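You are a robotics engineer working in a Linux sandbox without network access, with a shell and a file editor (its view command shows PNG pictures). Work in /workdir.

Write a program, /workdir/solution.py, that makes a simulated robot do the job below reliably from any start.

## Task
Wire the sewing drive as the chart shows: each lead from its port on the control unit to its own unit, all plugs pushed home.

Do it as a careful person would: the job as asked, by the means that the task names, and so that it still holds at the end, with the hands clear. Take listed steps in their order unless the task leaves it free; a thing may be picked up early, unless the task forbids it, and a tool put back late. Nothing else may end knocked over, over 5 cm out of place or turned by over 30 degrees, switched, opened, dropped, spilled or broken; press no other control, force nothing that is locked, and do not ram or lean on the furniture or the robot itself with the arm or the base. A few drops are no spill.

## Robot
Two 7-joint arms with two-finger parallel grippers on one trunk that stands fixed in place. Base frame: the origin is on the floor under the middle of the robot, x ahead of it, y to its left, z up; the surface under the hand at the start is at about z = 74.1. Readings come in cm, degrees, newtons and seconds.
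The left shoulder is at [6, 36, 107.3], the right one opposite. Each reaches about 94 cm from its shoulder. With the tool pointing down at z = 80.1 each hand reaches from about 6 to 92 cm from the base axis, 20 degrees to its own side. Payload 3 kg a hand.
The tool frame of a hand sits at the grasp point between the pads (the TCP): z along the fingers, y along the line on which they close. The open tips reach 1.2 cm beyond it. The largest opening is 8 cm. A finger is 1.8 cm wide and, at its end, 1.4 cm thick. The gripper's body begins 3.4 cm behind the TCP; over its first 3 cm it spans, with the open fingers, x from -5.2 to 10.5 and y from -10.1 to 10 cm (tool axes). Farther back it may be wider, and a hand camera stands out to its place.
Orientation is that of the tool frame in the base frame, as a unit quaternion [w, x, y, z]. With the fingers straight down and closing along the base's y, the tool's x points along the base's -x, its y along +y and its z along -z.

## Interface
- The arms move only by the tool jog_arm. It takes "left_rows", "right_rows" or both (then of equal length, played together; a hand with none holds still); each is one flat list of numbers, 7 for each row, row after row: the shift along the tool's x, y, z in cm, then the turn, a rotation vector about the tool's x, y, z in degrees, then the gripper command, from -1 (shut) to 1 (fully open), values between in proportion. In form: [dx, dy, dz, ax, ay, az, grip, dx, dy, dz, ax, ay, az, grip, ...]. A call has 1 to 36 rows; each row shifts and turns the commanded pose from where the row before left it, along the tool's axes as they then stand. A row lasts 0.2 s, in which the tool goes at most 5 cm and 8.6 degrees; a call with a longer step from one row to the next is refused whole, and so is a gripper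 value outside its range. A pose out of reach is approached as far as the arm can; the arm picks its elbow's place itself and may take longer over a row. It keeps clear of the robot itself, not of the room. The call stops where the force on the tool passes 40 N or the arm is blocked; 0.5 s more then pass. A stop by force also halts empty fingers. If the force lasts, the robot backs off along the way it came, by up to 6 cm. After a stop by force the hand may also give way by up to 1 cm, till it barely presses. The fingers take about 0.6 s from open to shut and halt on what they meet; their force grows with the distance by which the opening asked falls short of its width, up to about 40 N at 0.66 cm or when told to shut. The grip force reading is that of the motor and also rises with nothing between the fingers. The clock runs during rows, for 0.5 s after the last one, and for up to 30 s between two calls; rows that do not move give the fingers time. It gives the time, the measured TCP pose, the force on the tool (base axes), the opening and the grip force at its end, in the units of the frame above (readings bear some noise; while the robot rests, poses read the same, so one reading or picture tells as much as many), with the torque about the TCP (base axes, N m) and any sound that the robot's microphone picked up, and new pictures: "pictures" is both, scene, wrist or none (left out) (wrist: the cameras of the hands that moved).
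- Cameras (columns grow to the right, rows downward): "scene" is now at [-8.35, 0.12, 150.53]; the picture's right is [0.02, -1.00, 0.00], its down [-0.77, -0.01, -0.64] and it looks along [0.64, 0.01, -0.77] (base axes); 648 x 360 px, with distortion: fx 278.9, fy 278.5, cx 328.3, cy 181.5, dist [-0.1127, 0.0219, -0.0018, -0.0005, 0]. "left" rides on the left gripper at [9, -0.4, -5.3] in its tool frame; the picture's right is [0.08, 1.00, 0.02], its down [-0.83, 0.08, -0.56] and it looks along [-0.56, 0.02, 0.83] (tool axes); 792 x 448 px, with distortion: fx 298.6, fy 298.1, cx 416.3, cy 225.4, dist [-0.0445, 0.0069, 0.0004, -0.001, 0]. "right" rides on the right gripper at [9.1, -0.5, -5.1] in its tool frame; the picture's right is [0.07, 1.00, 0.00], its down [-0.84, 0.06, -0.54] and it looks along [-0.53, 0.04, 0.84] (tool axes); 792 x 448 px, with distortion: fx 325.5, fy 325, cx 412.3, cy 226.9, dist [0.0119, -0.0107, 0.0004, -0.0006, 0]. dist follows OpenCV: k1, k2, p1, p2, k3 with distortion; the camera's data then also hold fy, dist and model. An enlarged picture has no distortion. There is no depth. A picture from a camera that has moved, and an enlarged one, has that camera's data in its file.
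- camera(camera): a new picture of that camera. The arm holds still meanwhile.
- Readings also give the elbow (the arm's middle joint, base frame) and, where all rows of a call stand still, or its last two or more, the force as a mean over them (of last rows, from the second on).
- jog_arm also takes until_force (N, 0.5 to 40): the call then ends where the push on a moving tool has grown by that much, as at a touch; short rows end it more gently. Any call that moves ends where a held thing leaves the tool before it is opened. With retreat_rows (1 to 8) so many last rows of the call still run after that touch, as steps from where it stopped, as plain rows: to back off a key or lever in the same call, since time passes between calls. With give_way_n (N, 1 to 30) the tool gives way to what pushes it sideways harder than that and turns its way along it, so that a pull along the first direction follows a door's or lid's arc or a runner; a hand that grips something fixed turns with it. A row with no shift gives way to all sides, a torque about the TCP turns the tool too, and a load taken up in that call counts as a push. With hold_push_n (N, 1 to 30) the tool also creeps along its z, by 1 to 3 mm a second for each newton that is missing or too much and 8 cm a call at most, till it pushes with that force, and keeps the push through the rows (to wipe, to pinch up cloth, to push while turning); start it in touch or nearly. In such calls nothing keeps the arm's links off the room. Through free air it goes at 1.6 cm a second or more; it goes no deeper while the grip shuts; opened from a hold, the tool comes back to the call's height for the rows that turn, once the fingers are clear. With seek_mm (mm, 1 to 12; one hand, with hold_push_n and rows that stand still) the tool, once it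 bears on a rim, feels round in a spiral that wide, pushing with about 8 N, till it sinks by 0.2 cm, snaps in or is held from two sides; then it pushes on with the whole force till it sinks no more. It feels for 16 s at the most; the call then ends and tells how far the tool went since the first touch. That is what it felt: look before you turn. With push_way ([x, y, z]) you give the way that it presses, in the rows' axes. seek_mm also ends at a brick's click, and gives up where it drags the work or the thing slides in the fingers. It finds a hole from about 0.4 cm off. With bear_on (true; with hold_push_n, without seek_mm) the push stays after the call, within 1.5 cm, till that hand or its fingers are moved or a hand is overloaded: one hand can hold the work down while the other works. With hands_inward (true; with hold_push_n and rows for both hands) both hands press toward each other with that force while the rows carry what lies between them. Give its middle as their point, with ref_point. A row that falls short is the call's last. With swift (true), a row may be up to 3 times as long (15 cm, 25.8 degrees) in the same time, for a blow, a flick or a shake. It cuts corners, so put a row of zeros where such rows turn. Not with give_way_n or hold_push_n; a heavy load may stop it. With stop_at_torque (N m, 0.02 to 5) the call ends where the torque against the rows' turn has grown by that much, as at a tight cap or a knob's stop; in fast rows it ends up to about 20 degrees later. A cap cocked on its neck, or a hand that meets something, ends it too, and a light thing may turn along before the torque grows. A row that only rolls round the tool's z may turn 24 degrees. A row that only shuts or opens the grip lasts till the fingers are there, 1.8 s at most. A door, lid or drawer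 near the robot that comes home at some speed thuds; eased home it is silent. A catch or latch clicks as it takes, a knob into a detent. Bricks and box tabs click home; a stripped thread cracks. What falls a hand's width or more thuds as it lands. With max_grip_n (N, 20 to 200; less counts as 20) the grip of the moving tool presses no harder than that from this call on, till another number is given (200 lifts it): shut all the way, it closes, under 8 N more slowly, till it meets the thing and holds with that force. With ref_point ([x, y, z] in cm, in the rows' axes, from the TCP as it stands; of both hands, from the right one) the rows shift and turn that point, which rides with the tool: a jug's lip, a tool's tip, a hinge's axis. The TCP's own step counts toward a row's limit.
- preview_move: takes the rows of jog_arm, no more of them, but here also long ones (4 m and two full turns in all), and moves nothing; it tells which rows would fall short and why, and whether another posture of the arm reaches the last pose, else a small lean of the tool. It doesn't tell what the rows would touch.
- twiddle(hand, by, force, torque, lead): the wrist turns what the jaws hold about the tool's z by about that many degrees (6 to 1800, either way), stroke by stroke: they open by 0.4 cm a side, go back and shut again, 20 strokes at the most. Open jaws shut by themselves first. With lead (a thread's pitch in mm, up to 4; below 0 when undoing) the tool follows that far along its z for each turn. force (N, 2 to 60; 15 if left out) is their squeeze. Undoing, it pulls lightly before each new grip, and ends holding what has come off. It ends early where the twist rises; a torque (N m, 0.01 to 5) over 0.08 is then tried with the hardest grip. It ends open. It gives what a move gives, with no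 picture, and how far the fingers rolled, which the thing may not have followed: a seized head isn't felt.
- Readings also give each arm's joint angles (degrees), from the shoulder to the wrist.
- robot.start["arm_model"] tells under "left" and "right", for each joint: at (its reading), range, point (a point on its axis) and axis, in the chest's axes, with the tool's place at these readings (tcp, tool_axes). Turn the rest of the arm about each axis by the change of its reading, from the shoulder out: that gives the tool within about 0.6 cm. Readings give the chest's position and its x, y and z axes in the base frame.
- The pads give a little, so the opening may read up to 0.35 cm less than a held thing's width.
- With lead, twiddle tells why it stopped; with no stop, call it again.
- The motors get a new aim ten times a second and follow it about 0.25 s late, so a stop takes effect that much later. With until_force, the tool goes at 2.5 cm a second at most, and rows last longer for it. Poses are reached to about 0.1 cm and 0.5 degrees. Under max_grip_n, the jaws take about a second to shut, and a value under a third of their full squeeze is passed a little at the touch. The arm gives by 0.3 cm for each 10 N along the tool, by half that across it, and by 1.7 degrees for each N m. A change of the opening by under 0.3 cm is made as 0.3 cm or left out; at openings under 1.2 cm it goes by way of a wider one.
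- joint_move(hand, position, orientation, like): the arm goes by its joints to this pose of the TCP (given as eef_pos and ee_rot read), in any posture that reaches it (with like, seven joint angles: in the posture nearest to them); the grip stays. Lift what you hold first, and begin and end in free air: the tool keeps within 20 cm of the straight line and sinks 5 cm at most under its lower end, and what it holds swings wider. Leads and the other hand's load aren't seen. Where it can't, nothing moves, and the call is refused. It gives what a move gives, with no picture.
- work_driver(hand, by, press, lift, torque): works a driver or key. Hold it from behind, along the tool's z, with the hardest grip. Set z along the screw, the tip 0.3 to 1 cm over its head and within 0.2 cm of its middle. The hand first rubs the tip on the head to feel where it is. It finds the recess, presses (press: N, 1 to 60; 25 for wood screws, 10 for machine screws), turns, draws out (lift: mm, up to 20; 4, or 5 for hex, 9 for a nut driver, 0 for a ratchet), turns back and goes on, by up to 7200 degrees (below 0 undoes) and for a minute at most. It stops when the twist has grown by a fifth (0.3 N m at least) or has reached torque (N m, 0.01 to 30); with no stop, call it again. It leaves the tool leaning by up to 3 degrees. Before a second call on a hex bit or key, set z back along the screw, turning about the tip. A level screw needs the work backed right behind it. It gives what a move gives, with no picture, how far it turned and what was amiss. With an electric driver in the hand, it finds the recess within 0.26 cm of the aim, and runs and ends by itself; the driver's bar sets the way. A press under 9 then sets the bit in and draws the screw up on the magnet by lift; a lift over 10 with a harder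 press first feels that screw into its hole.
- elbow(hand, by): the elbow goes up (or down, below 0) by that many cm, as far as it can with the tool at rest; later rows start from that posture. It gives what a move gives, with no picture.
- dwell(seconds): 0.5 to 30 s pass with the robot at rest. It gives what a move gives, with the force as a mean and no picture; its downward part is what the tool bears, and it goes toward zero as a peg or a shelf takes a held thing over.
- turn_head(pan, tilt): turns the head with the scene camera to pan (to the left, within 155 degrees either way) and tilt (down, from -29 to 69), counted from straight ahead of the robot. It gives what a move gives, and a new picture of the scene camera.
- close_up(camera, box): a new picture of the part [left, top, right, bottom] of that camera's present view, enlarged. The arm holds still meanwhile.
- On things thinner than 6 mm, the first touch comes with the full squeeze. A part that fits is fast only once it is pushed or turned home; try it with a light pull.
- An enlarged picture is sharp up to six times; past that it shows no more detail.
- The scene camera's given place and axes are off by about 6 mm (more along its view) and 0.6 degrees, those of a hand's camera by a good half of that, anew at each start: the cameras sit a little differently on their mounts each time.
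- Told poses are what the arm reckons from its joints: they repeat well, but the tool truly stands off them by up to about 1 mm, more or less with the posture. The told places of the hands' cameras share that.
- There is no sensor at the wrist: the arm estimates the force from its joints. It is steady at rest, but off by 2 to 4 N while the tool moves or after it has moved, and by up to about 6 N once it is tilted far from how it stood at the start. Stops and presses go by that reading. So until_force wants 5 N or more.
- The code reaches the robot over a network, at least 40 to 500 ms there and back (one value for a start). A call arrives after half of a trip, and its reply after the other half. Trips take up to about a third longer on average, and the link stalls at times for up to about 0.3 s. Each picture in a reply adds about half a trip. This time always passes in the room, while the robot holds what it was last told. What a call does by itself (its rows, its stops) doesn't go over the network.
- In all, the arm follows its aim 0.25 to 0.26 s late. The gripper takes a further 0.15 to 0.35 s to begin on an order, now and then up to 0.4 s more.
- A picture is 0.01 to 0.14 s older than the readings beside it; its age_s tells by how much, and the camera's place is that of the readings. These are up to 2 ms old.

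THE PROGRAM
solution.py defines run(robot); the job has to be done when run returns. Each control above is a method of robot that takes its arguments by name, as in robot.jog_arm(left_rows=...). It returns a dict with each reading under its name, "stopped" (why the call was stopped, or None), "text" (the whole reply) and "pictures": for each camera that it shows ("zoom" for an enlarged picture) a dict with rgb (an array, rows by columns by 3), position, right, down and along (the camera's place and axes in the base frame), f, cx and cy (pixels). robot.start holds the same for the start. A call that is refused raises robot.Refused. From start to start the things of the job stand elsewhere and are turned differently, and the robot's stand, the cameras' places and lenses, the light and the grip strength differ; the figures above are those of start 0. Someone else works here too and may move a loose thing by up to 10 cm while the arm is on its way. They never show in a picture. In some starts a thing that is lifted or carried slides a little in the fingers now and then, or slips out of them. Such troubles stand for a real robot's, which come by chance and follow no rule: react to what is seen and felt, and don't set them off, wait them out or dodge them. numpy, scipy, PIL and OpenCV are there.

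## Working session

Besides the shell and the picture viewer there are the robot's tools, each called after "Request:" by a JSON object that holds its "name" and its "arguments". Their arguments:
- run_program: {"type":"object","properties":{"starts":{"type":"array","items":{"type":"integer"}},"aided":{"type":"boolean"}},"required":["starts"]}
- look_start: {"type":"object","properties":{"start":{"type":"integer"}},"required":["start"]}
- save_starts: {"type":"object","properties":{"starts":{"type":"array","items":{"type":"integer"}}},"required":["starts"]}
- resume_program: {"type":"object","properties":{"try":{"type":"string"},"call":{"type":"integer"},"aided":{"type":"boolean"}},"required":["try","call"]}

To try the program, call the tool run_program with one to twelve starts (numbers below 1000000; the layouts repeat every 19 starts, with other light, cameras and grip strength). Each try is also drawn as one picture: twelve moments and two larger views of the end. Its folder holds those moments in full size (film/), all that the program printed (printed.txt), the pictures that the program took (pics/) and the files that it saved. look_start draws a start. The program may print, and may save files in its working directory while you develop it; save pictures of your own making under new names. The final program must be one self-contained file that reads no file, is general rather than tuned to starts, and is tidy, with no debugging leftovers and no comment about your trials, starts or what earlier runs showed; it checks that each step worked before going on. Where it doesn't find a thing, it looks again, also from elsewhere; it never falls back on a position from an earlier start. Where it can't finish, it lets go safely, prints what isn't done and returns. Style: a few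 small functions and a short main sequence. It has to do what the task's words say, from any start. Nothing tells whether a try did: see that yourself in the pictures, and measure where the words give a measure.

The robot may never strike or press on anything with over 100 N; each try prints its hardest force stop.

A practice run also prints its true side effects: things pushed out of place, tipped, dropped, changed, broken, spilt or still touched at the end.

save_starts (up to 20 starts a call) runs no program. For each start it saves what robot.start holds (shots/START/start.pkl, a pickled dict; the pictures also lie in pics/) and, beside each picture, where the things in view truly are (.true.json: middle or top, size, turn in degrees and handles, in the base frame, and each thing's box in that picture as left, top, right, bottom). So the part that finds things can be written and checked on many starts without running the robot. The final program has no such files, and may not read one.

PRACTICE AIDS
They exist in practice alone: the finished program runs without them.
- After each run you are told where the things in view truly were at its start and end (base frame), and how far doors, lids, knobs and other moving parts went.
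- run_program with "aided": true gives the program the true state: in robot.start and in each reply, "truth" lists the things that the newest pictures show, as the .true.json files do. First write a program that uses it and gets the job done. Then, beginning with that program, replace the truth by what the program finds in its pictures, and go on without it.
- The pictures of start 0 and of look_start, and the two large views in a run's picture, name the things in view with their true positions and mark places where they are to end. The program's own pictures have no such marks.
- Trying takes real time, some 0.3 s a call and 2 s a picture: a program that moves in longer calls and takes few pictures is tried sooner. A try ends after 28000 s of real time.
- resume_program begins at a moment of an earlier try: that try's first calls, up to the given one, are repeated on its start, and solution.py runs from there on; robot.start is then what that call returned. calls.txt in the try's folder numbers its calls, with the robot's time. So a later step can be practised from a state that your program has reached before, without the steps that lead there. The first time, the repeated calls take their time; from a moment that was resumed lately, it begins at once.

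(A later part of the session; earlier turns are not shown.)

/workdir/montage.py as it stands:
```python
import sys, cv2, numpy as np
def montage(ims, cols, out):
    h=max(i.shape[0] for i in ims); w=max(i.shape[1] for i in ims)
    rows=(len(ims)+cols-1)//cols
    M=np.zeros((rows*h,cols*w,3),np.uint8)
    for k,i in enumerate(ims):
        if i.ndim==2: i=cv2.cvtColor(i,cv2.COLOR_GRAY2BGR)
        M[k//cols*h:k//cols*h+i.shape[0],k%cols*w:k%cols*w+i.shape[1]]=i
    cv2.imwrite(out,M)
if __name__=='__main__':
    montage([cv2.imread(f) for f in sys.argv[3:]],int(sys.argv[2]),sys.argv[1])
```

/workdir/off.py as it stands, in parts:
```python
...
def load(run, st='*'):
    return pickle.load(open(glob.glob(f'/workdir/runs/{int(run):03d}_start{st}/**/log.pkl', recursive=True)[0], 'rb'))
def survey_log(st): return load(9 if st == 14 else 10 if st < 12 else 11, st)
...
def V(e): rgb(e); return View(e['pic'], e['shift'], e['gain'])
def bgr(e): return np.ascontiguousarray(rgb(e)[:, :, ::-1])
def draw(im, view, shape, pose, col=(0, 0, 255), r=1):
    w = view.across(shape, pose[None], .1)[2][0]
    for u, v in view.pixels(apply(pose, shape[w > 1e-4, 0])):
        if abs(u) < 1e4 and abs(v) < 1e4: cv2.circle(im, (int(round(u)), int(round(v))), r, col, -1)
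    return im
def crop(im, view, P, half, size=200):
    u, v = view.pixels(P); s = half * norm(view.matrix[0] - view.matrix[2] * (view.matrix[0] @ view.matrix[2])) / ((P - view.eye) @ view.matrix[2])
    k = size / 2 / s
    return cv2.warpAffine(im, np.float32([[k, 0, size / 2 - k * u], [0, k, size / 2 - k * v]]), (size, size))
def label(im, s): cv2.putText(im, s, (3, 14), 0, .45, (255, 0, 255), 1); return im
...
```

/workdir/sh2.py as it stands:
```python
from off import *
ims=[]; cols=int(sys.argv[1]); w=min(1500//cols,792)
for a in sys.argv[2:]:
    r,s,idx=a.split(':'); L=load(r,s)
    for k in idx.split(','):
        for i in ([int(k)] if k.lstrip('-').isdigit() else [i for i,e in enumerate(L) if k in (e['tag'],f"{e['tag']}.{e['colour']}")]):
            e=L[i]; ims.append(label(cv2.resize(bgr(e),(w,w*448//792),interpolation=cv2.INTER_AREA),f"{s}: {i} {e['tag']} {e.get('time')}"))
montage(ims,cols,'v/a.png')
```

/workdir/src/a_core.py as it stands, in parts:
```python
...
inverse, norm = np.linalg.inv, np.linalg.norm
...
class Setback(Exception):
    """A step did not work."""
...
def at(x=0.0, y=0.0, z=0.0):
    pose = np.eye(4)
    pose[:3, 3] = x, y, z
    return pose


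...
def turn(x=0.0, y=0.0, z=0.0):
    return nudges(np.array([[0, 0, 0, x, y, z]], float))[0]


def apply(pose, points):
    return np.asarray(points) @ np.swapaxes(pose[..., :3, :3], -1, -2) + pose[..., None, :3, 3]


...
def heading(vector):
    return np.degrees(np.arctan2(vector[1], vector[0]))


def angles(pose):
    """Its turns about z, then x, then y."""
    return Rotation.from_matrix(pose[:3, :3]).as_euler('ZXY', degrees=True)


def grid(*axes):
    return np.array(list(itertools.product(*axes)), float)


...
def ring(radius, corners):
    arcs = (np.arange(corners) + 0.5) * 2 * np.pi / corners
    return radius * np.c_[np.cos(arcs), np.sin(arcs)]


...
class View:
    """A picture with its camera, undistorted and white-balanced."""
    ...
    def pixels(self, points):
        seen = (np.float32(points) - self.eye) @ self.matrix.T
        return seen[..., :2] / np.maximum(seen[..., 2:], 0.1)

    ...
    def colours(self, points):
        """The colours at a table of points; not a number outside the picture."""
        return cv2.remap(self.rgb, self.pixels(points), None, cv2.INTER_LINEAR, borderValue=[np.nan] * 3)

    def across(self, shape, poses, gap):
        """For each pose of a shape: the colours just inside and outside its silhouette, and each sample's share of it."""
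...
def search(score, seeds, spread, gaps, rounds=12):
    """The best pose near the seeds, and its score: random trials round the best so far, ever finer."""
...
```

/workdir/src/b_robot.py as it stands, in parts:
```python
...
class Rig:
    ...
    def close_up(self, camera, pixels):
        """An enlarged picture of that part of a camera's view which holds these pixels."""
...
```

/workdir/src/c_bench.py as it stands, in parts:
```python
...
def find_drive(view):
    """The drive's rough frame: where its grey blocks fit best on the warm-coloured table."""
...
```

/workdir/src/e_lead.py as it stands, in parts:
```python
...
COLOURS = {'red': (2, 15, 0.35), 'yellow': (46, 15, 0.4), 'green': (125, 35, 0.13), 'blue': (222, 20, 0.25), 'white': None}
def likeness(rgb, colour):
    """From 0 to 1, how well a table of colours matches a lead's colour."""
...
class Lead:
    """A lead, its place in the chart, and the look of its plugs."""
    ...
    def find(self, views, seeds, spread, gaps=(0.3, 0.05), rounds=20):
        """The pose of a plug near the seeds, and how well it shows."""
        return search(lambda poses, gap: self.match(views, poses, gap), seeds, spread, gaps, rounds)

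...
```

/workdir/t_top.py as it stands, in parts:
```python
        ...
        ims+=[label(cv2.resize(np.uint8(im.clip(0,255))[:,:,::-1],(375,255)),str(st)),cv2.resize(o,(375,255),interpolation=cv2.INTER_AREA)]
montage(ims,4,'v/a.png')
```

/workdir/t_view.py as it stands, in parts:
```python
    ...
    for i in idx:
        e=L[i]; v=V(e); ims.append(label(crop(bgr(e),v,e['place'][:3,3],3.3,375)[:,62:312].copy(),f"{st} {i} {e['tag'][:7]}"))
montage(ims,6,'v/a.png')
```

View /workdir/v/a.png

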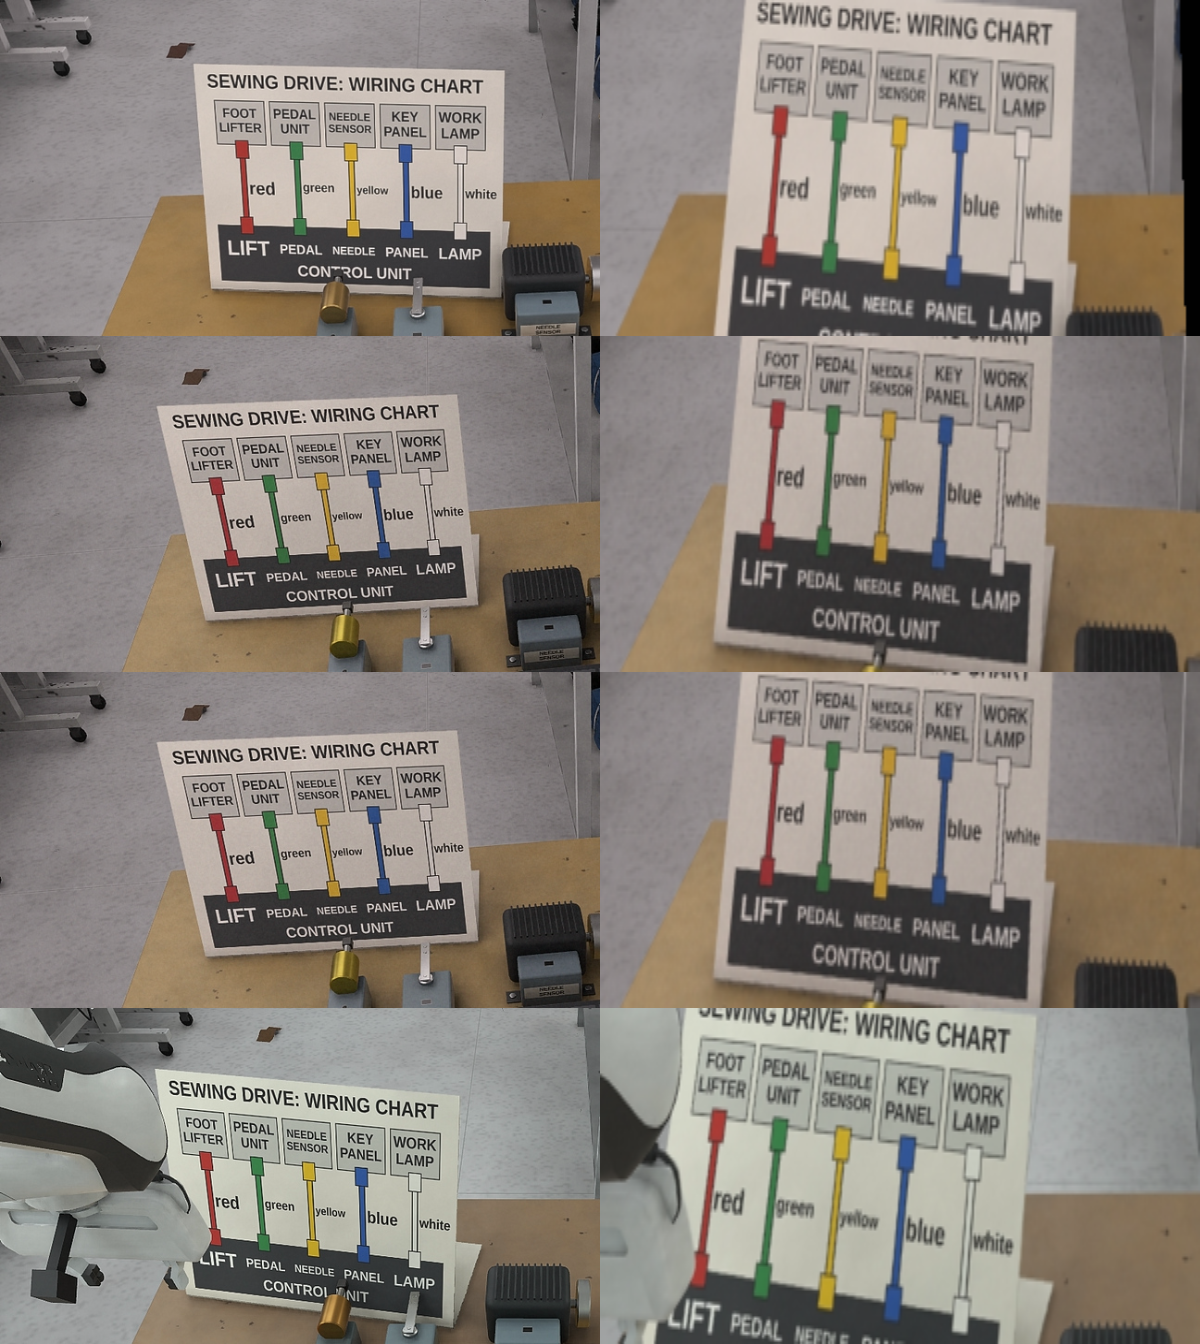

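```bash
cd /workdir && ls runs/023_start3/ runs/023_start3/pics; cat runs/023_start3/pics/*scene.json | head -c 900; cat > t_chart.py <<'E'
from off import *
import json
F=pickle.load(open('frames.pkl','rb')); ims=[]
for run,st in ((22,9),(23,3)):
    f=sorted(glob.glob(f'runs/{run:03d}_start{st}/pics/*scene.png'))[-1]
    j=json.load(open(f[:-3]+'json')); j={k:(np.array(v) if isinstance(v,list) else v) for k,v in j.items()}; j['rgb']=cv2.imread(f)[:,:,::-1].copy()
    B=find_drive(View(j)); print((inverse(F[st][0])@B)[:3,3],angles(inverse(F[st][0])@B))
    L=load(run,st); e=L[2]; v=V(e)
    board = B @ at(30, 26, 13) @ turn(y=-75)
    r = np.nan_to_num(v.colours(apply(board, grid(range(56, -56, -1), range(150, -150, -1), [0]) / 4).reshape(112, 300, 3)), nan=1)
    bars = 255 * r / cv2.morphologyEx(r, cv2.MORPH_CLOSE, np.ones((1, 15)))
    for colour in filter(COLOURS.get, COLOURS):
        up = cv2.GaussianBlur(cv2.blur(likeness(bars, colour), (5, 45)), (0, 0), 1.5)
        print(st,colour,cv2.minMaxLoc(up)[1::2])
E
python3 t_chart.py
```

```text
runs/023_start3/:
calls.txt
film
film.png
log.pkl
notes.txt
pics
printed.txt
solution.py

runs/023_start3/pics:
000_left.json
000_left.png
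000_right.json
000_right.png
000_scene.json
000_scene.png
002_zoom.json
002_zoom.png
003_zoom.json
003_zoom.png
004_scene.json
004_scene.png
005_zoom.json
005_zoom.png
{"position": [-8.57, -1.83, 150.52], "right": [-0.2276, -0.9737, 0.0], "down": [-0.7495, 0.1752, -0.6384], "along": [0.6217, -0.1453, -0.7697], "f": 258.4, "cx": 326.6, "cy": 177.2, "fy": 258.3, "dist": [-0.0789, 0.0277, 0.0018, 0.0008, 0], "model": "radial", "age_s": 0.025}{"position": [-8.57, -1.83, 150.52], "right": [-0.2276, -0.9737, 0.0], "down": [-0.7495, 0.1752, -0.6384], "along": [0.6217, -0.1453, -0.7697], "f": 258.4, "cx": 326.6, "cy": 177.2, "fy": 258.3, "dist": [-0.0789, 0.0277, 0.0018, 0.0008, 0], "model": "radial", "age_s": 0.04}[-1.46354534 -1.29541531  0.        ] [4.24558045 0.         0.        ]
9 red (0.3812185227870941, (95, 50))
9 yellow (0.45530667901039124, (153, 56))
9 green (0.465604692697525, (124, 52))
9 blue (0.962557852268219, (299, 86))
[-0.13380938 -0.80371194  0.3       ] [-0.76032265  0.          0.        ]
3 red (0.39932629466056824, (81, 46))
3 yellow (0.4326235353946686, (137, 49))
3 green (0.47329476475715637, (109, 47))
3 blue (0.6484377384185791, (299, 84))
```

```bash
cd /workdir && cat > src/f_chart.py <<'E'


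def upright_bars(rgb, colour):
    """The three places where a picture looks most like a narrow upright bar of a colour: column, row and strength."""
    narrow = 255 * rgb / cv2.morphologyEx(rgb, cv2.MORPH_CLOSE, np.ones((1, 15)))
    upright = cv2.GaussianBlur(cv2.blur(likeness(narrow, colour), (5, 45)), (0, 0), 1.5)
    rows, columns = np.nonzero((upright == cv2.dilate(upright, np.ones((31, 15)))) & (upright > 0.15))
    return sorted(zip(columns, rows, upright[rows, columns]), key=lambda bar: -bar[2])[:3]


def read_chart(rig, drive):
    """The leads' colours from the left port to the right one, as the chart's five evenly spaced bars show them."""
    board = apply(drive.frame @ at(30, 26, 13) @ turn(y=-75), grid(range(56, -56, -1), range(150, -150, -1), [0]) / 4)
    view = View(rig.close_up('scene', View(rig.robot.start['pictures']['scene']).pixels(board)))
    rgb, coloured = np.nan_to_num(view.colours(board.reshape(112, 300, 3)), nan=1), [*filter(COLOURS.get, COLOURS)]

    def on_chart(bar):
        paper, band = (cv2.getRectSubPix(rgb, (9, 9), (bar[0], bar[1] + down)) for down in (0, 40))
        return np.median(paper) / np.median(band)
    for bars in map(np.array, itertools.product(*(upright_bars(rgb, colour) for colour in coloured))):
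        order = np.argsort(bars[:, 0])
        steps = np.diff(bars[order], axis=0)
        pitch = np.median(steps, axis=0)
        gaps = np.rint(steps[:, :1] / max(pitch[0], 1))
        if 22 < pitch[0] < 42 and gaps.min() > 0 and gaps.sum() < 5 and (np.abs(steps - gaps * pitch)[:, :2] < (4, 12)).all():
            last = on_chart(bars[order[3]] + pitch) > on_chart(bars[order[0]] - pitch)
            colours = [coloured[i] for i in order]
            colours.insert(1 + gaps.argmax() if gaps.max() > 1 else 4 * last, 'white')
            return colours
    raise Setback('the chart cannot be read')
E
cat > t_chart.py <<'E'
from off import *
F=pickle.load(open('frames.pkl','rb'))
class R: pass
def test(e,st):
    rgb(e); rig=R(); rig.robot=R(); rig.robot.start={'pictures':{'scene':e['pic']}}; rig.close_up=lambda *a:e['pic']
    D=R(); D.frame=F[st][0]
    try: return ''.join(c[0] for c in read_chart(rig,D))
    except Setback: return 'FAIL'
print([test(load(r,s)[2],s) for r,s in ((22,9),(23,3),(22,3),(23,5),(22,0),(22,13),(22,17),(22,4))])
print([(i,e['cam'],e['tag']) for i,e in enumerate(survey_log(0))])
for st in range(19):
    print(st,[test(e,st) for e in survey_log(st) if e['cam']=='scene'],end='; ')
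E
python3 t_chart.py
```

```text
['rgybw', 'rgybw', 'rgybw', 'rgybw', 'rgybw', 'rgybw', 'rgybw', 'rgybw']
[(0, 'left', 'calibrate'), (1, 'right', 'calibrate'), (2, 'scene', 'scene'), (3, 'scene', 'chart'), (4, 'left', 'survey'), (5, 'right', 'survey'), (6, 'left', 'survey'), (7, 'left', 'survey'), (8, 'right', 'survey'), (9, 'right', 'survey'), (10, 'left', 'sweep'), (11, 'right', 'sweep'), (12, 'left', 'sweep'), (13, 'right', 'sweep')]
0 ['FAIL', 'rgybw']; 1 ['rgybw', 'rgybw']; 2 ['FAIL', 'rgybw']; 3 ['FAIL', 'rgybw']; 4 ['FAIL', 'rgybw']; 5 ['FAIL', 'rgybw']; 6 ['rgybw', 'rgybw']; 7 ['FAIL', 'rgybw']; 8 ['FAIL', 'FAIL']; 9 ['FAIL', 'rgybw']; 10 ['FAIL', 'FAIL']; 11 ['rgybw', 'rgybw']; 12 ['FAIL', 'FAIL']; 13 ['FAIL', 'FAIL']; 14 ['FAIL', 'rgybw']; 15 ['FAIL', 'rgybw']; 16 ['FAIL', 'rgybw']; 17 ['FAIL', 'rgybw']; 18 ['FAIL', 'FAIL']; 
```

```bash
cd /workdir && python3 sh2.py 3 10:8:3 10:10:3 11:12:3 11:13:3 11:18:3 11:18:2
```

```text
(no output)
```

View /workdir/v/a.png

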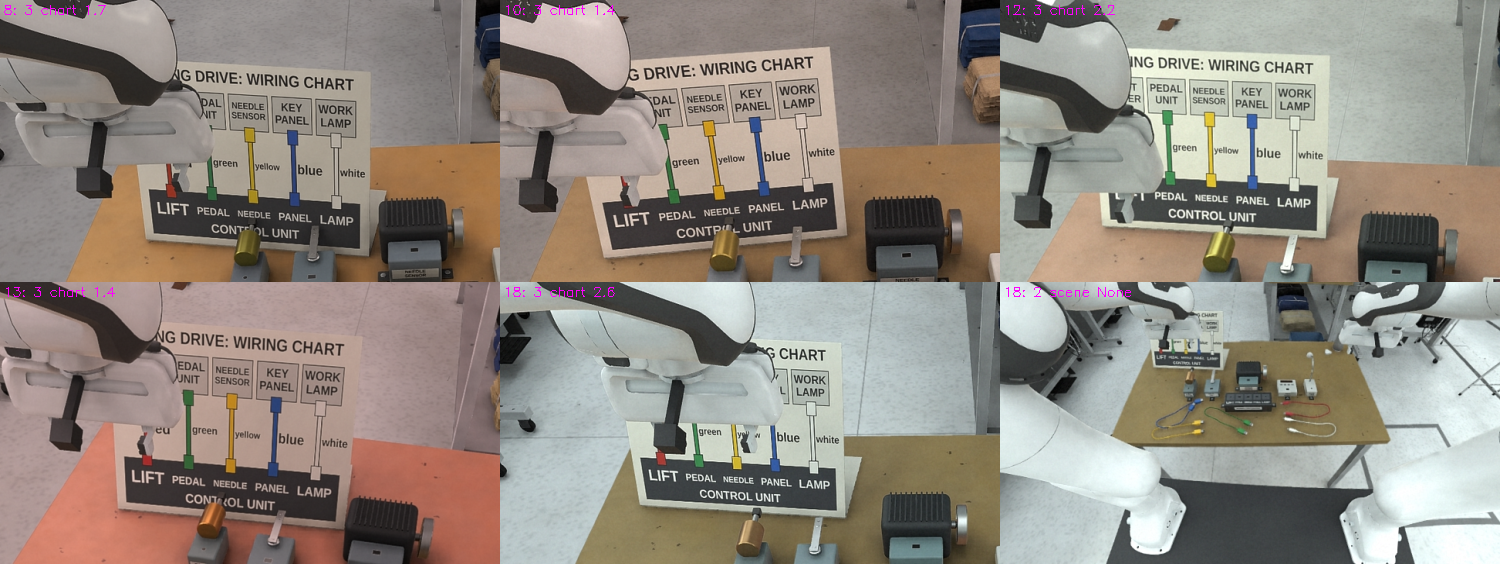

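```bash
cd /workdir && cat > t_close.py <<'E'
from off import *
SL={'red':0,'green':1,'yellow':2,'blue':3,'white':4}
F=pickle.load(open('frames.pkl','rb')); ims=[]; res=[]
def sharp(ld,views,poses,gap):
    tot=1
    for view in views:
        inside, outside, share = view.across(ld.shape, poses, gap)
        tot=tot*np.nansum(share * np.tanh(norm(inside - outside, axis=-1) / 40), 1)
    return tot**(1/len(views))
for run,st in ((22,0),(22,3),(22,4),(22,13),(22,17),(23,5),(23,4)):
    L=load(run,st); B,k=F[st][:2]
    idx=[i for i,e in enumerate(L) if e['tag']=='pick_up'][::2]
    seen=[]
    for i in idx:
        e=L[i]; c=e['colour']; ld=Lead(c,SL[c],k); vs=[V(L[i]),V(L[i+1])]
        T=[t for t in e['truth'] if t['name']==c+' plug']
        if not T: continue
        t=min(T,key=lambda t:norm(t['centre']-e['place'][:3,3]))
        if any(norm(np.subtract(t['centre'],s))<.3 for s in seen): continue
        seen.append(t['centre'])
        P,s=ld.find(vs,e['place'],(0.3, 0.3, 0.4, 8, 6, 15))
        Q,s2=search(lambda p,g:sharp(ld,vs,p,g),P,(.15,.15,.2,3,3,8),(.06,.02),16)
        o=[]
        for X in (e['place'],P,Q):
            lev=at(*(X@at(z=.05 if ld.is_round else -.125))[:3,3])@turn(z=heading(X[:,2]))
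            o.append([*(inverse(lev)@[*t['centre'],1])[:3],(heading(X[:,2])-t['yaw'])%180-90])
        res.append(o)
        print(st,i,c[:3],f'{s:.2f} {s2:.2f}',*[np.round(x,2) for x in o],t['tilt'],np.degrees(np.arccos(Q[2,2])).round(),'roll',np.degrees(np.arcsin(Q[2,1])).round(),round(t['centre'][2]-B[2,3],2))
        ims.append(label(crop(draw(bgr(L[i+1]),vs[1],ld.shape,Q),vs[1],P[:3,3],3.5,210),f'{st} {i}'))
montage(ims[:35],7,'v/a.png')
r=np.array(res); print(np.median(r,0).round(2),np.percentile(abs(r),85,axis=0).round(2))
E
python3 t_close.py
```

```text
0 9 yel 0.44 0.48 [-0.17 -0.08 -0.2  -0.1 ] [ 0.05  0.06  0.12 -0.89] [ 0.07  0.05  0.14 -0.12] 90 86.0 roll 1.0 0.7
0 75 gre 0.37 0.39 [ 0.11  0.09  0.03 -5.11] [ 0.08  0.05  0.02 -1.07] [-0.34  0.05 -0.15 -0.27] 90 94.0 roll 0.0 0.7
0 120 gre 0.16 0.28 [ 0.05  0.12 -0.    6.85] [ -0.46  -0.65  -0.3  -13.81] [-0.38 -0.17 -0.2  -3.92] 90 90.0 roll -75.0 0.7
0 128 blu 0.28 0.29 [ 0.26 -0.3   0.38 53.77] [ 1.24  0.94  0.47 23.11] [ 1.2   0.91  0.3  23.19] 90 70.0 roll -29.0 0.7
3 9 yel 0.45 0.52 [-0.18 -0.07 -0.02  1.01] [-0.25  0.05 -0.19 -0.23] [-0.13  0.09  0.   -0.61] 90 88.0 roll -1.0 0.7
3 88 gre 0.44 0.43 [ 0.07 -0.11  0.39  1.33] [-0.41  0.02 -0.23  0.09] [-0.38  0.03 -0.23 -0.38] 90 89.0 roll -2.0 0.7
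3 124 blu 0.47 0.41 [-0.05 -0.08  0.11  0.71] [-0.12  0.05 -0.05 -0.68] [-0.12  0.04 -0.01 -0.41] 90 89.0 roll -0.0 0.7
3 200 red 0.50 0.40 [ 0.08 -0.11  0.01 -0.65] [-0.03  0.02 -0.16 -1.24] [ 0.02  0.01 -0.13 -1.43] 90 91.0 roll 22.0 0.7
3 239 whi 0.65 0.66 [ 0.1   0.02 -0.02 -0.39] [-0.08  0.01 -0.18 -0.53] [-0.05  0.01 -0.11 -0.92] 90 93.0 roll -25.0 0.7
4 9 yel 0.50 0.55 [-0.06 -0.2  -0.02 -1.16] [-0.13 -0.09 -0.08 -0.1 ] [-0.13 -0.09 -0.03 -0.02] 89 86.0 roll 0.0 0.7
4 79 gre 0.50 0.37 [-0.41 -0.13  0.02 -1.12] [-0.18  0.02  0.3  -0.57] [-0.17  0.01  0.33 -0.62] 90 93.0 roll 1.0 0.7
4 130 blu 0.54 0.51 [0.13 0.04 0.14 1.82] [-0.12 -0.1  -0.01  0.69] [-0.17 -0.08 -0.08  0.6 ] 90 87.0 roll 0.0 0.7
4 206 red 0.60 0.47 [ 0.14 -0.08  0.16  0.85] [-0.03  0.06  0.13  0.45] [0.03 0.05 0.2  0.15] 90 90.0 roll 42.0 0.7
4 247 whi 0.66 0.67 [-0.01 -0.14 -0.03  0.34] [0.02 0.07 0.2  0.51] [0.   0.07 0.17 0.44] 90 90.0 roll 46.0 0.7
13 9 yel 0.54 0.52 [-0.05 -0.08 -0.35  2.68] [0.13 0.09 0.15 0.08] [ 0.14  0.08  0.2  -0.01] 90 89.0 roll -0.0 0.7
13 70 gre 0.51 0.43 [ 0.08  0.04 -0.09  2.82] [-0.04  0.18 -0.03  0.86] [-0.08  0.18 -0.01  0.72] 90 98.0 roll -0.0 0.7
13 86 gre 0.50 0.41 [ 0.07  0.04 -0.24  5.3 ] [-0.1   0.22 -0.   -0.17] [-0.1   0.21 -0.03  0.06] 90 98.0 roll 1.0 0.7
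13 114 blu 0.50 0.45 [-0.01  0.2   0.2   1.6 ] [ 0.02 -0.01  0.17 -0.07] [-0.05  0.01  0.1  -0.18] 90 87.0 roll 1.0 0.7
13 177 red 0.47 0.43 [ 0.13  0.01 -0.23  2.7 ] [-0.04 -0.24 -0.04  1.45] [-0.   -0.23 -0.03  0.92] 90 89.0 roll -22.0 0.7
13 233 whi 0.66 0.65 [-0.23 -0.05  0.22  0.04] [-0.13 -0.14  0.04 -0.01] [-0.12 -0.14  0.03 -0.14] 90 91.0 roll 49.0 0.7
17 9 yel 0.48 0.58 [-0.23 -0.02 -0.22  5.54] [-0.03  0.02  0.26  0.71] [-0.07  0.01  0.25  0.74] 90 87.0 roll -0.0 0.8
17 70 gre 0.47 0.40 [-0.06  0.09  0.1   0.44] [-0.31  0.06  0.21  0.65] [-0.38  0.06  0.23  0.92] 90 91.0 roll -1.0 0.8
17 78 gre 0.49 0.39 [-0.14  0.25  0.42  0.66] [-0.22  0.15  0.21 -0.44] [-0.25  0.15  0.26 -1.62] 90 98.0 roll -3.0 0.8
17 119 blu 0.36 0.44 [-0.17 -0.1  -0.13  3.89] [-0.02  0.05  0.05  2.23] [-0.07 -0.01  0.13  0.34] 95 92.0 roll 0.0 0.9
17 173 red 0.60 0.49 [-0.06 -0.24  0.37 -3.1 ] [ 0.19 -0.09  0.3   0.39] [ 0.17 -0.09  0.28  0.2 ] 90 91.0 roll -42.0 0.8
5 9 whi 0.40 0.42 [ 0.06  0.25 -0.44  0.99] [-0.51  0.17 -0.53  0.66] [-0.13  0.16 -0.48  0.03] 90 95.0 roll 27.0 0.7
4 9 whi 0.63 0.62 [ 0.   -0.09 -0.02 -0.55] [ 0.03  0.14  0.26 -0.13] [ 0.04  0.14  0.28 -0.28] 90 92.0 roll -24.0 0.7
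[[-0.01 -0.07 -0.    0.85]
 [-0.04  0.05  0.04 -0.01]
 [-0.08  0.04  0.03 -0.02]] [[0.19 0.21 0.37 5.13]
 [0.32 0.19 0.3  1.26]
 [0.34 0.17 0.28 0.97]]
```

View /workdir/v/a.png

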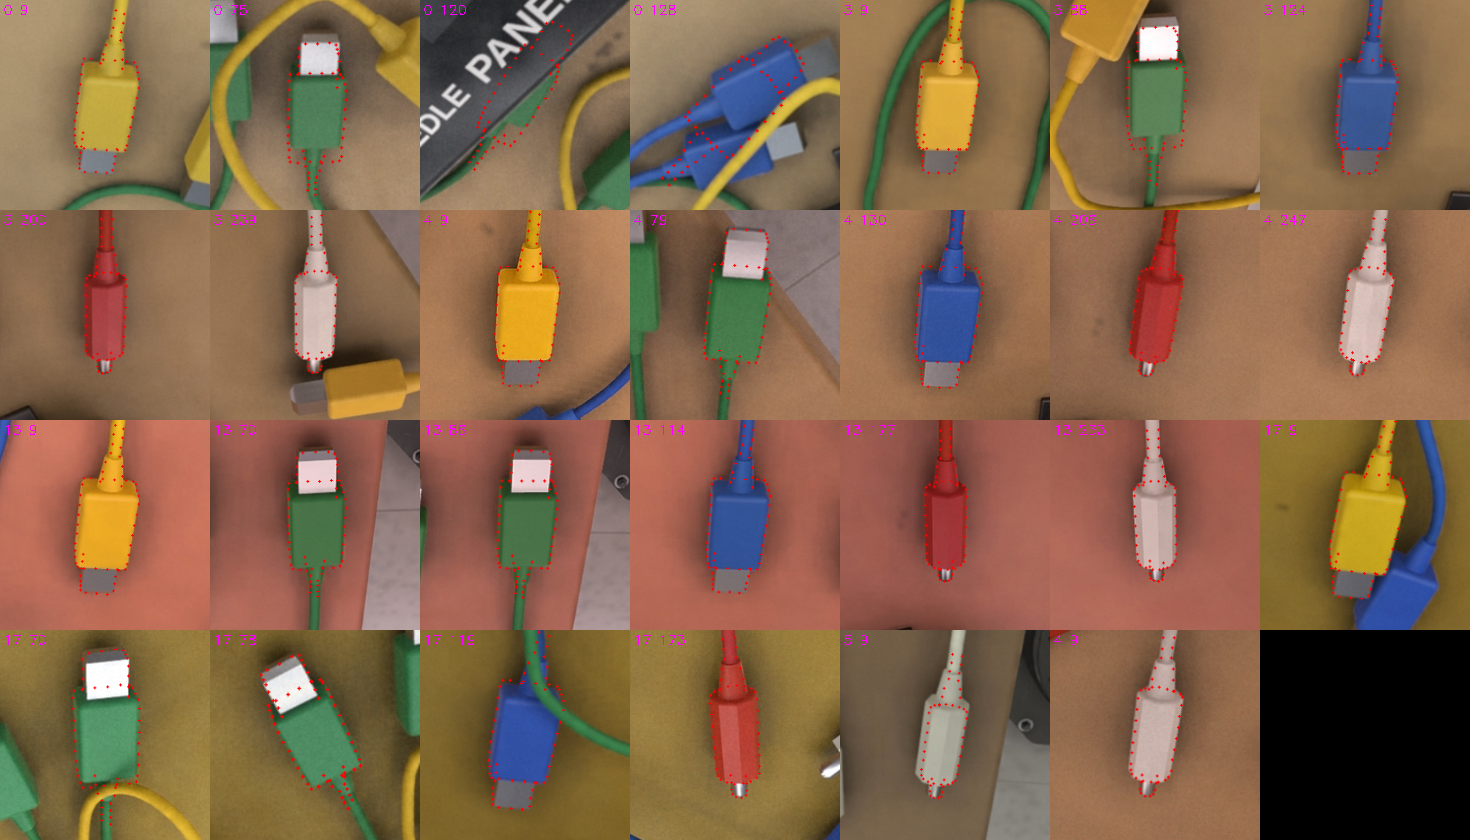

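```bash
cd /workdir && cat > t_top2.py <<'E'
from off import *
F=pickle.load(open('frames.pkl','rb')); ims=[]
COL={'red':(0,0,255),'yellow':(0,255,255),'green':(0,200,0),'blue':(255,0,0),'white':(255,255,255)}
W={'red':(1,-1.3,.3),'yellow':(.6,1,-1),'green':(-1.3,1.3,0),'blue':(-.6,-.4,1),'white':(-.2,.2,.7)}
def masks(view,B,side):
    places=apply(B,grid(np.arange(10,-24,-.1),side*np.arange(52,-2,-.1),[.3])).reshape(340,540,3)
    rgb=np.nan_to_num(view.colours(places))
    table=np.float32(cv2.medianBlur(np.uint8(rgb.clip(0,255)),61))
    ratio=np.log((rgb+10)/(table+10))
    on=cv2.cvtColor(table,cv2.COLOR_RGB2HSV)[...,1]>.15
    return rgb,{c:np.uint8(on*likeness(rgb,c)*(ratio@W[c]>.25)>.5) for c in COL}
def bridged(mask):
    out=0
    for a,r in itertools.product(ring(1,40)[:20],(5,8,12)):
        K=np.zeros((41,41),np.uint8)
        K[tuple(np.int32(np.rint(20+np.outer(a,[-r-6,-r-3,-r,r,r+3,r+6]))))]=1
        out=out|cv2.erode(mask,K,borderValue=0)
    return out&(1-mask)
t0=time.time()
for st in range(19):
    L=survey_log(st); B=F[st][0]; tot={}
    for h,s in((0,1),(1,-1),(2,1),(3,-1)):
        im,M=masks(V(L[10+h]),B,s)
        for a in M:
            g=bridged(M[a])
            for b in M:
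                n=int((g&M[b]).sum())
                if n: tot.setdefault(a[0]+'<'+b[0],[]).append(n)
    print(st,tot)
print(time.time()-t0)
E
python3 t_top2.py
```

```text
0 {'y<b': [11, 13], 'w<b': [5], 'g<w': [5]}
1 {'y<g': [17, 28], 'b<w': [2], 'y<b': [3]}
2 {}
3 {'g<y': [12, 12], 'r<w': [16, 13], 'b<w': [2], 'g<w': [3]}
4 {'b<w': [5, 2], 'r<w': [37, 36], 'w<r': [1], 'g<w': [1]}
5 {'g<w': [4]}
6 {'y<b': [23, 29], 'y<w': [3, 3], 'b<w': [35, 30], 'y<g': [3, 2], 'w<b': [1], 'g<w': [9]}
7 {'b<y': [15, 8], 'w<r': [40, 26], 'y<b': [2]}
8 {'b<w': [9, 7], 'g<y': [19]}
9 {'b<y': [17, 22], 'b<w': [13, 8], 'y<g': [5]}
10 {'b<w': [1], 'w<r': [14], 'g<w': [15]}
11 {'y<b': [10, 16], 'y<w': [2, 1], 'b<y': [15, 14], 'b<w': [1], 'r<w': [1], 'w<r': [3, 1], 'g<w': [10]}
12 {'w<r': [8, 2], 'g<w': [2]}
13 {'r<g': [7, 18], 'r<w': [37, 27], 'w<r': [1]}
14 {'y<w': [56, 44], 'w<y': [29], 'b<w': [1]}
15 {'b<w': [23, 21], 'r<w': [35, 31], 'w<r': [17, 14], 'w<g': [9], 'g<w': [11]}
16 {'g<w': [9, 2], 'r<w': [39, 41], 'w<r': [7, 4], 'b<w': [2]}
17 {'y<b': [72, 20], 'y<w': [36, 4], 'b<w': [29, 34], 'w<b': [71, 39], 'w<y': [18], 'y<g': [1, 18]}
18 {'y<b': [2, 20], 'b<y': [19, 14], 'b<w': [1, 98], 'w<r': [30]}
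8.603996276855469
```

```bash
cd /workdir && python3 - <<'E'
s=open('t_top2.py').read()
s=s.replace("""    return rgb,{c:np.uint8(on*likeness(rgb,c)*(ratio@W[c]>.25)>.5) for c in COL}""","""    return rgb,{c:clean(np.uint8(on*likeness(rgb,c)*(ratio@W[c]>.25)>.5)) for c in COL}
def clean(m):
    m=cv2.medianBlur(m,3)
    n,lab,stats,_=cv2.connectedComponentsWithStats(m)
    return m*np.uint8(stats[:,2:4].max(1)>30)[lab]""").replace("'white':(-.2,.2,.7)","'white':(.2,.9,.1)")
s=s.replace("""        for a in M:
""","""        if f'{st}:{h}' in sys.argv:
            o=np.zeros(im.shape,np.uint8)
            for c in M: o[M[c]>0]=COL[c]
            for a in M:
                for b in M: o[cv2.dilate(bridged(M[a])&M[b],np.ones((3,3)))>0]=(255,0,255)
            ims+=[label(cv2.resize(np.uint8(im.clip(0,255))[:,:,::-1],(375,236)),str(st)),cv2.resize(o,(375,236),interpolation=cv2.INTER_AREA)]
        for a in M:
""")+"\nmontage(ims,4,'v/a.png')\n"
open('t_top2.py','w').write(s)
E
python3 t_top2.py 1:0 8:0 9:0 11:0 13:0 13:1 14:0 17:0 18:0 12:1 15:1 6:1 10:0 18:1
```

```text
0 {'y<b': [10, 12]}
1 {'y<g': [10, 18]}
2 {}
3 {'r<w': [15, 12], 'g<y': [5]}
4 {'r<w': [31, 30]}
5 {}
6 {'y<b': [22, 29]}
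7 {'b<y': [14, 6], 'w<r': [23, 9], 'y<b': [2]}
8 {}
9 {'b<y': [17, 22]}
10 {}
11 {'y<b': [10, 15], 'b<y': [15, 14]}
12 {'w<r': [4, 1]}
13 {'r<w': [36, 24]}
14 {}
15 {'r<w': [31, 31], 'w<r': [15, 12]}
16 {'r<w': [32, 32], 'w<r': [1]}
17 {'y<b': [10, 20], 'y<w': [7], 'w<y': [3], 'y<g': [16]}
18 {'y<b': [2, 18], 'b<y': [16, 13]}
8.524385690689087
```

View /workdir/v/a.png

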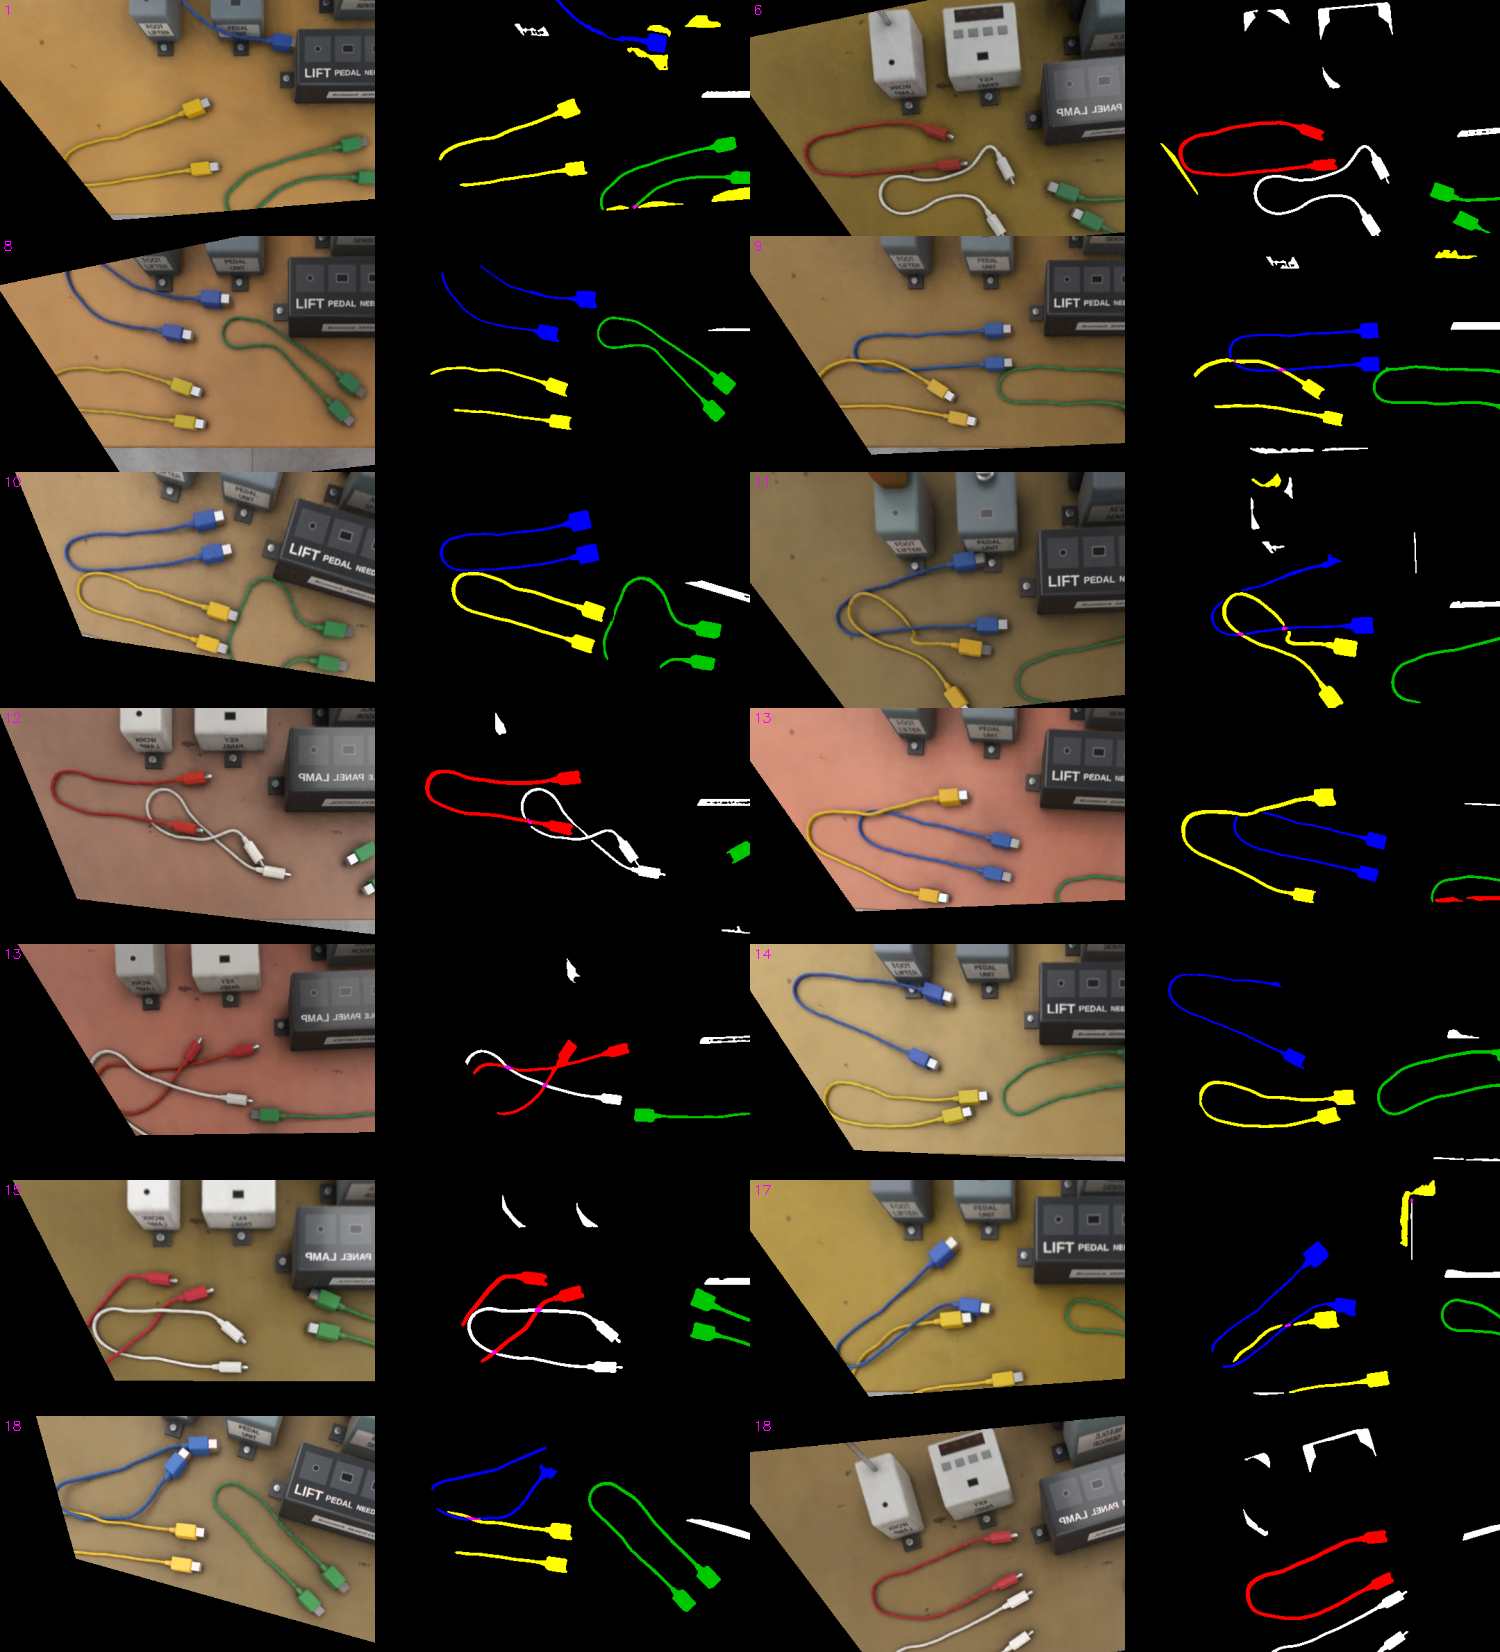

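```bash
cd /workdir && python3 sh2.py 3 22:17:s_wire 22:3:s_wire 22:4:s_wire.yellow,s_wire.white; grep -c . runs/022_start17/notes.txt; grep -h "seated\|SETBACK" runs/022_start17/notes.txt runs/022_start3/notes.txt | cut -c1-110
```

```text
254
 193.9 seated #38 true [ 0.2  -0.06 -0.05] tilt 0/1 yaw 1
 253.4 SETBACK the yellow plug does not go in [] 
 336.3 SETBACK the fingers met something on their way down [] 
 493.2 SETBACK the hanging plug faces the wrong way [] 
 558.7 SETBACK the hanging plug faces the wrong way [] 
 624.7 SETBACK the hanging plug faces the wrong way [] 
 653.0 SETBACK the hanging green plug is not to be seen ['take_hanging_plug:649'] 
 825.5 seated #141 true [-0.12 -0.   -0.26] tilt 0/1 yaw 0
 885.7 SETBACK the blue plug does not go in [] 
 985.7 SETBACK the right hand did not get there ['take_hanging_plug:648', 'hang:600', 'move:228'] time: 985.7
 992.4 SETBACK the right hand did not get there ['take_hanging_plug:648', 'hang:600', 'move:228'] time: 992.4
 999.4 SETBACK the right hand did not get there ['take_hanging_plug:648', 'hang:600', 'move:228'] time: 999.4
1006.1 SETBACK the right hand did not get there ['take_hanging_plug:648', 'hang:600', 'move:228'] time: 1006.1
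1012.9 SETBACK the right hand did not get there ['take_hanging_plug:648', 'hang:600', 'move:228'] time: 1012.9
1019.8 SETBACK the right hand did not get there ['take_hanging_plug:648', 'hang:600', 'move:228'] time: 1019.8
1026.5 SETBACK the right hand did not get there ['take_hanging_plug:648', 'hang:600', 'move:228'] time: 1026.5
 297.2 SETBACK the yellow plug does not go in [] 
 464.1 SETBACK the yellow plug does not go in [] 
 652.7 SETBACK the hanging green plug is not to be seen ['take_hanging_plug:649'] 
 691.7 SETBACK the hanging green plug is not to be seen ['take_hanging_plug:649'] 
 734.1 SETBACK the hanging green plug is not to be seen ['take_hanging_plug:649'] 
 773.7 SETBACK the hanging green plug is not to be seen ['take_hanging_plug:649'] 
 814.4 SETBACK the hanging green plug is not to be seen ['take_hanging_plug:649'] 
1101.3 SETBACK the blue plug does not go in [] 
1261.2 SETBACK the blue plug does not go in [] 
1500.3 seated #224 true [-0.1  -0.09 -0.08] tilt 0/1 yaw 7
1543.9 seated #233 true [-0.23 -0.01  0.1 ] tilt 0/4 yaw -74
1732.3 SETBACK the white plug has slid in the fingers [] 
1823.9 SETBACK the white plug has slid in the fingers [] 
```

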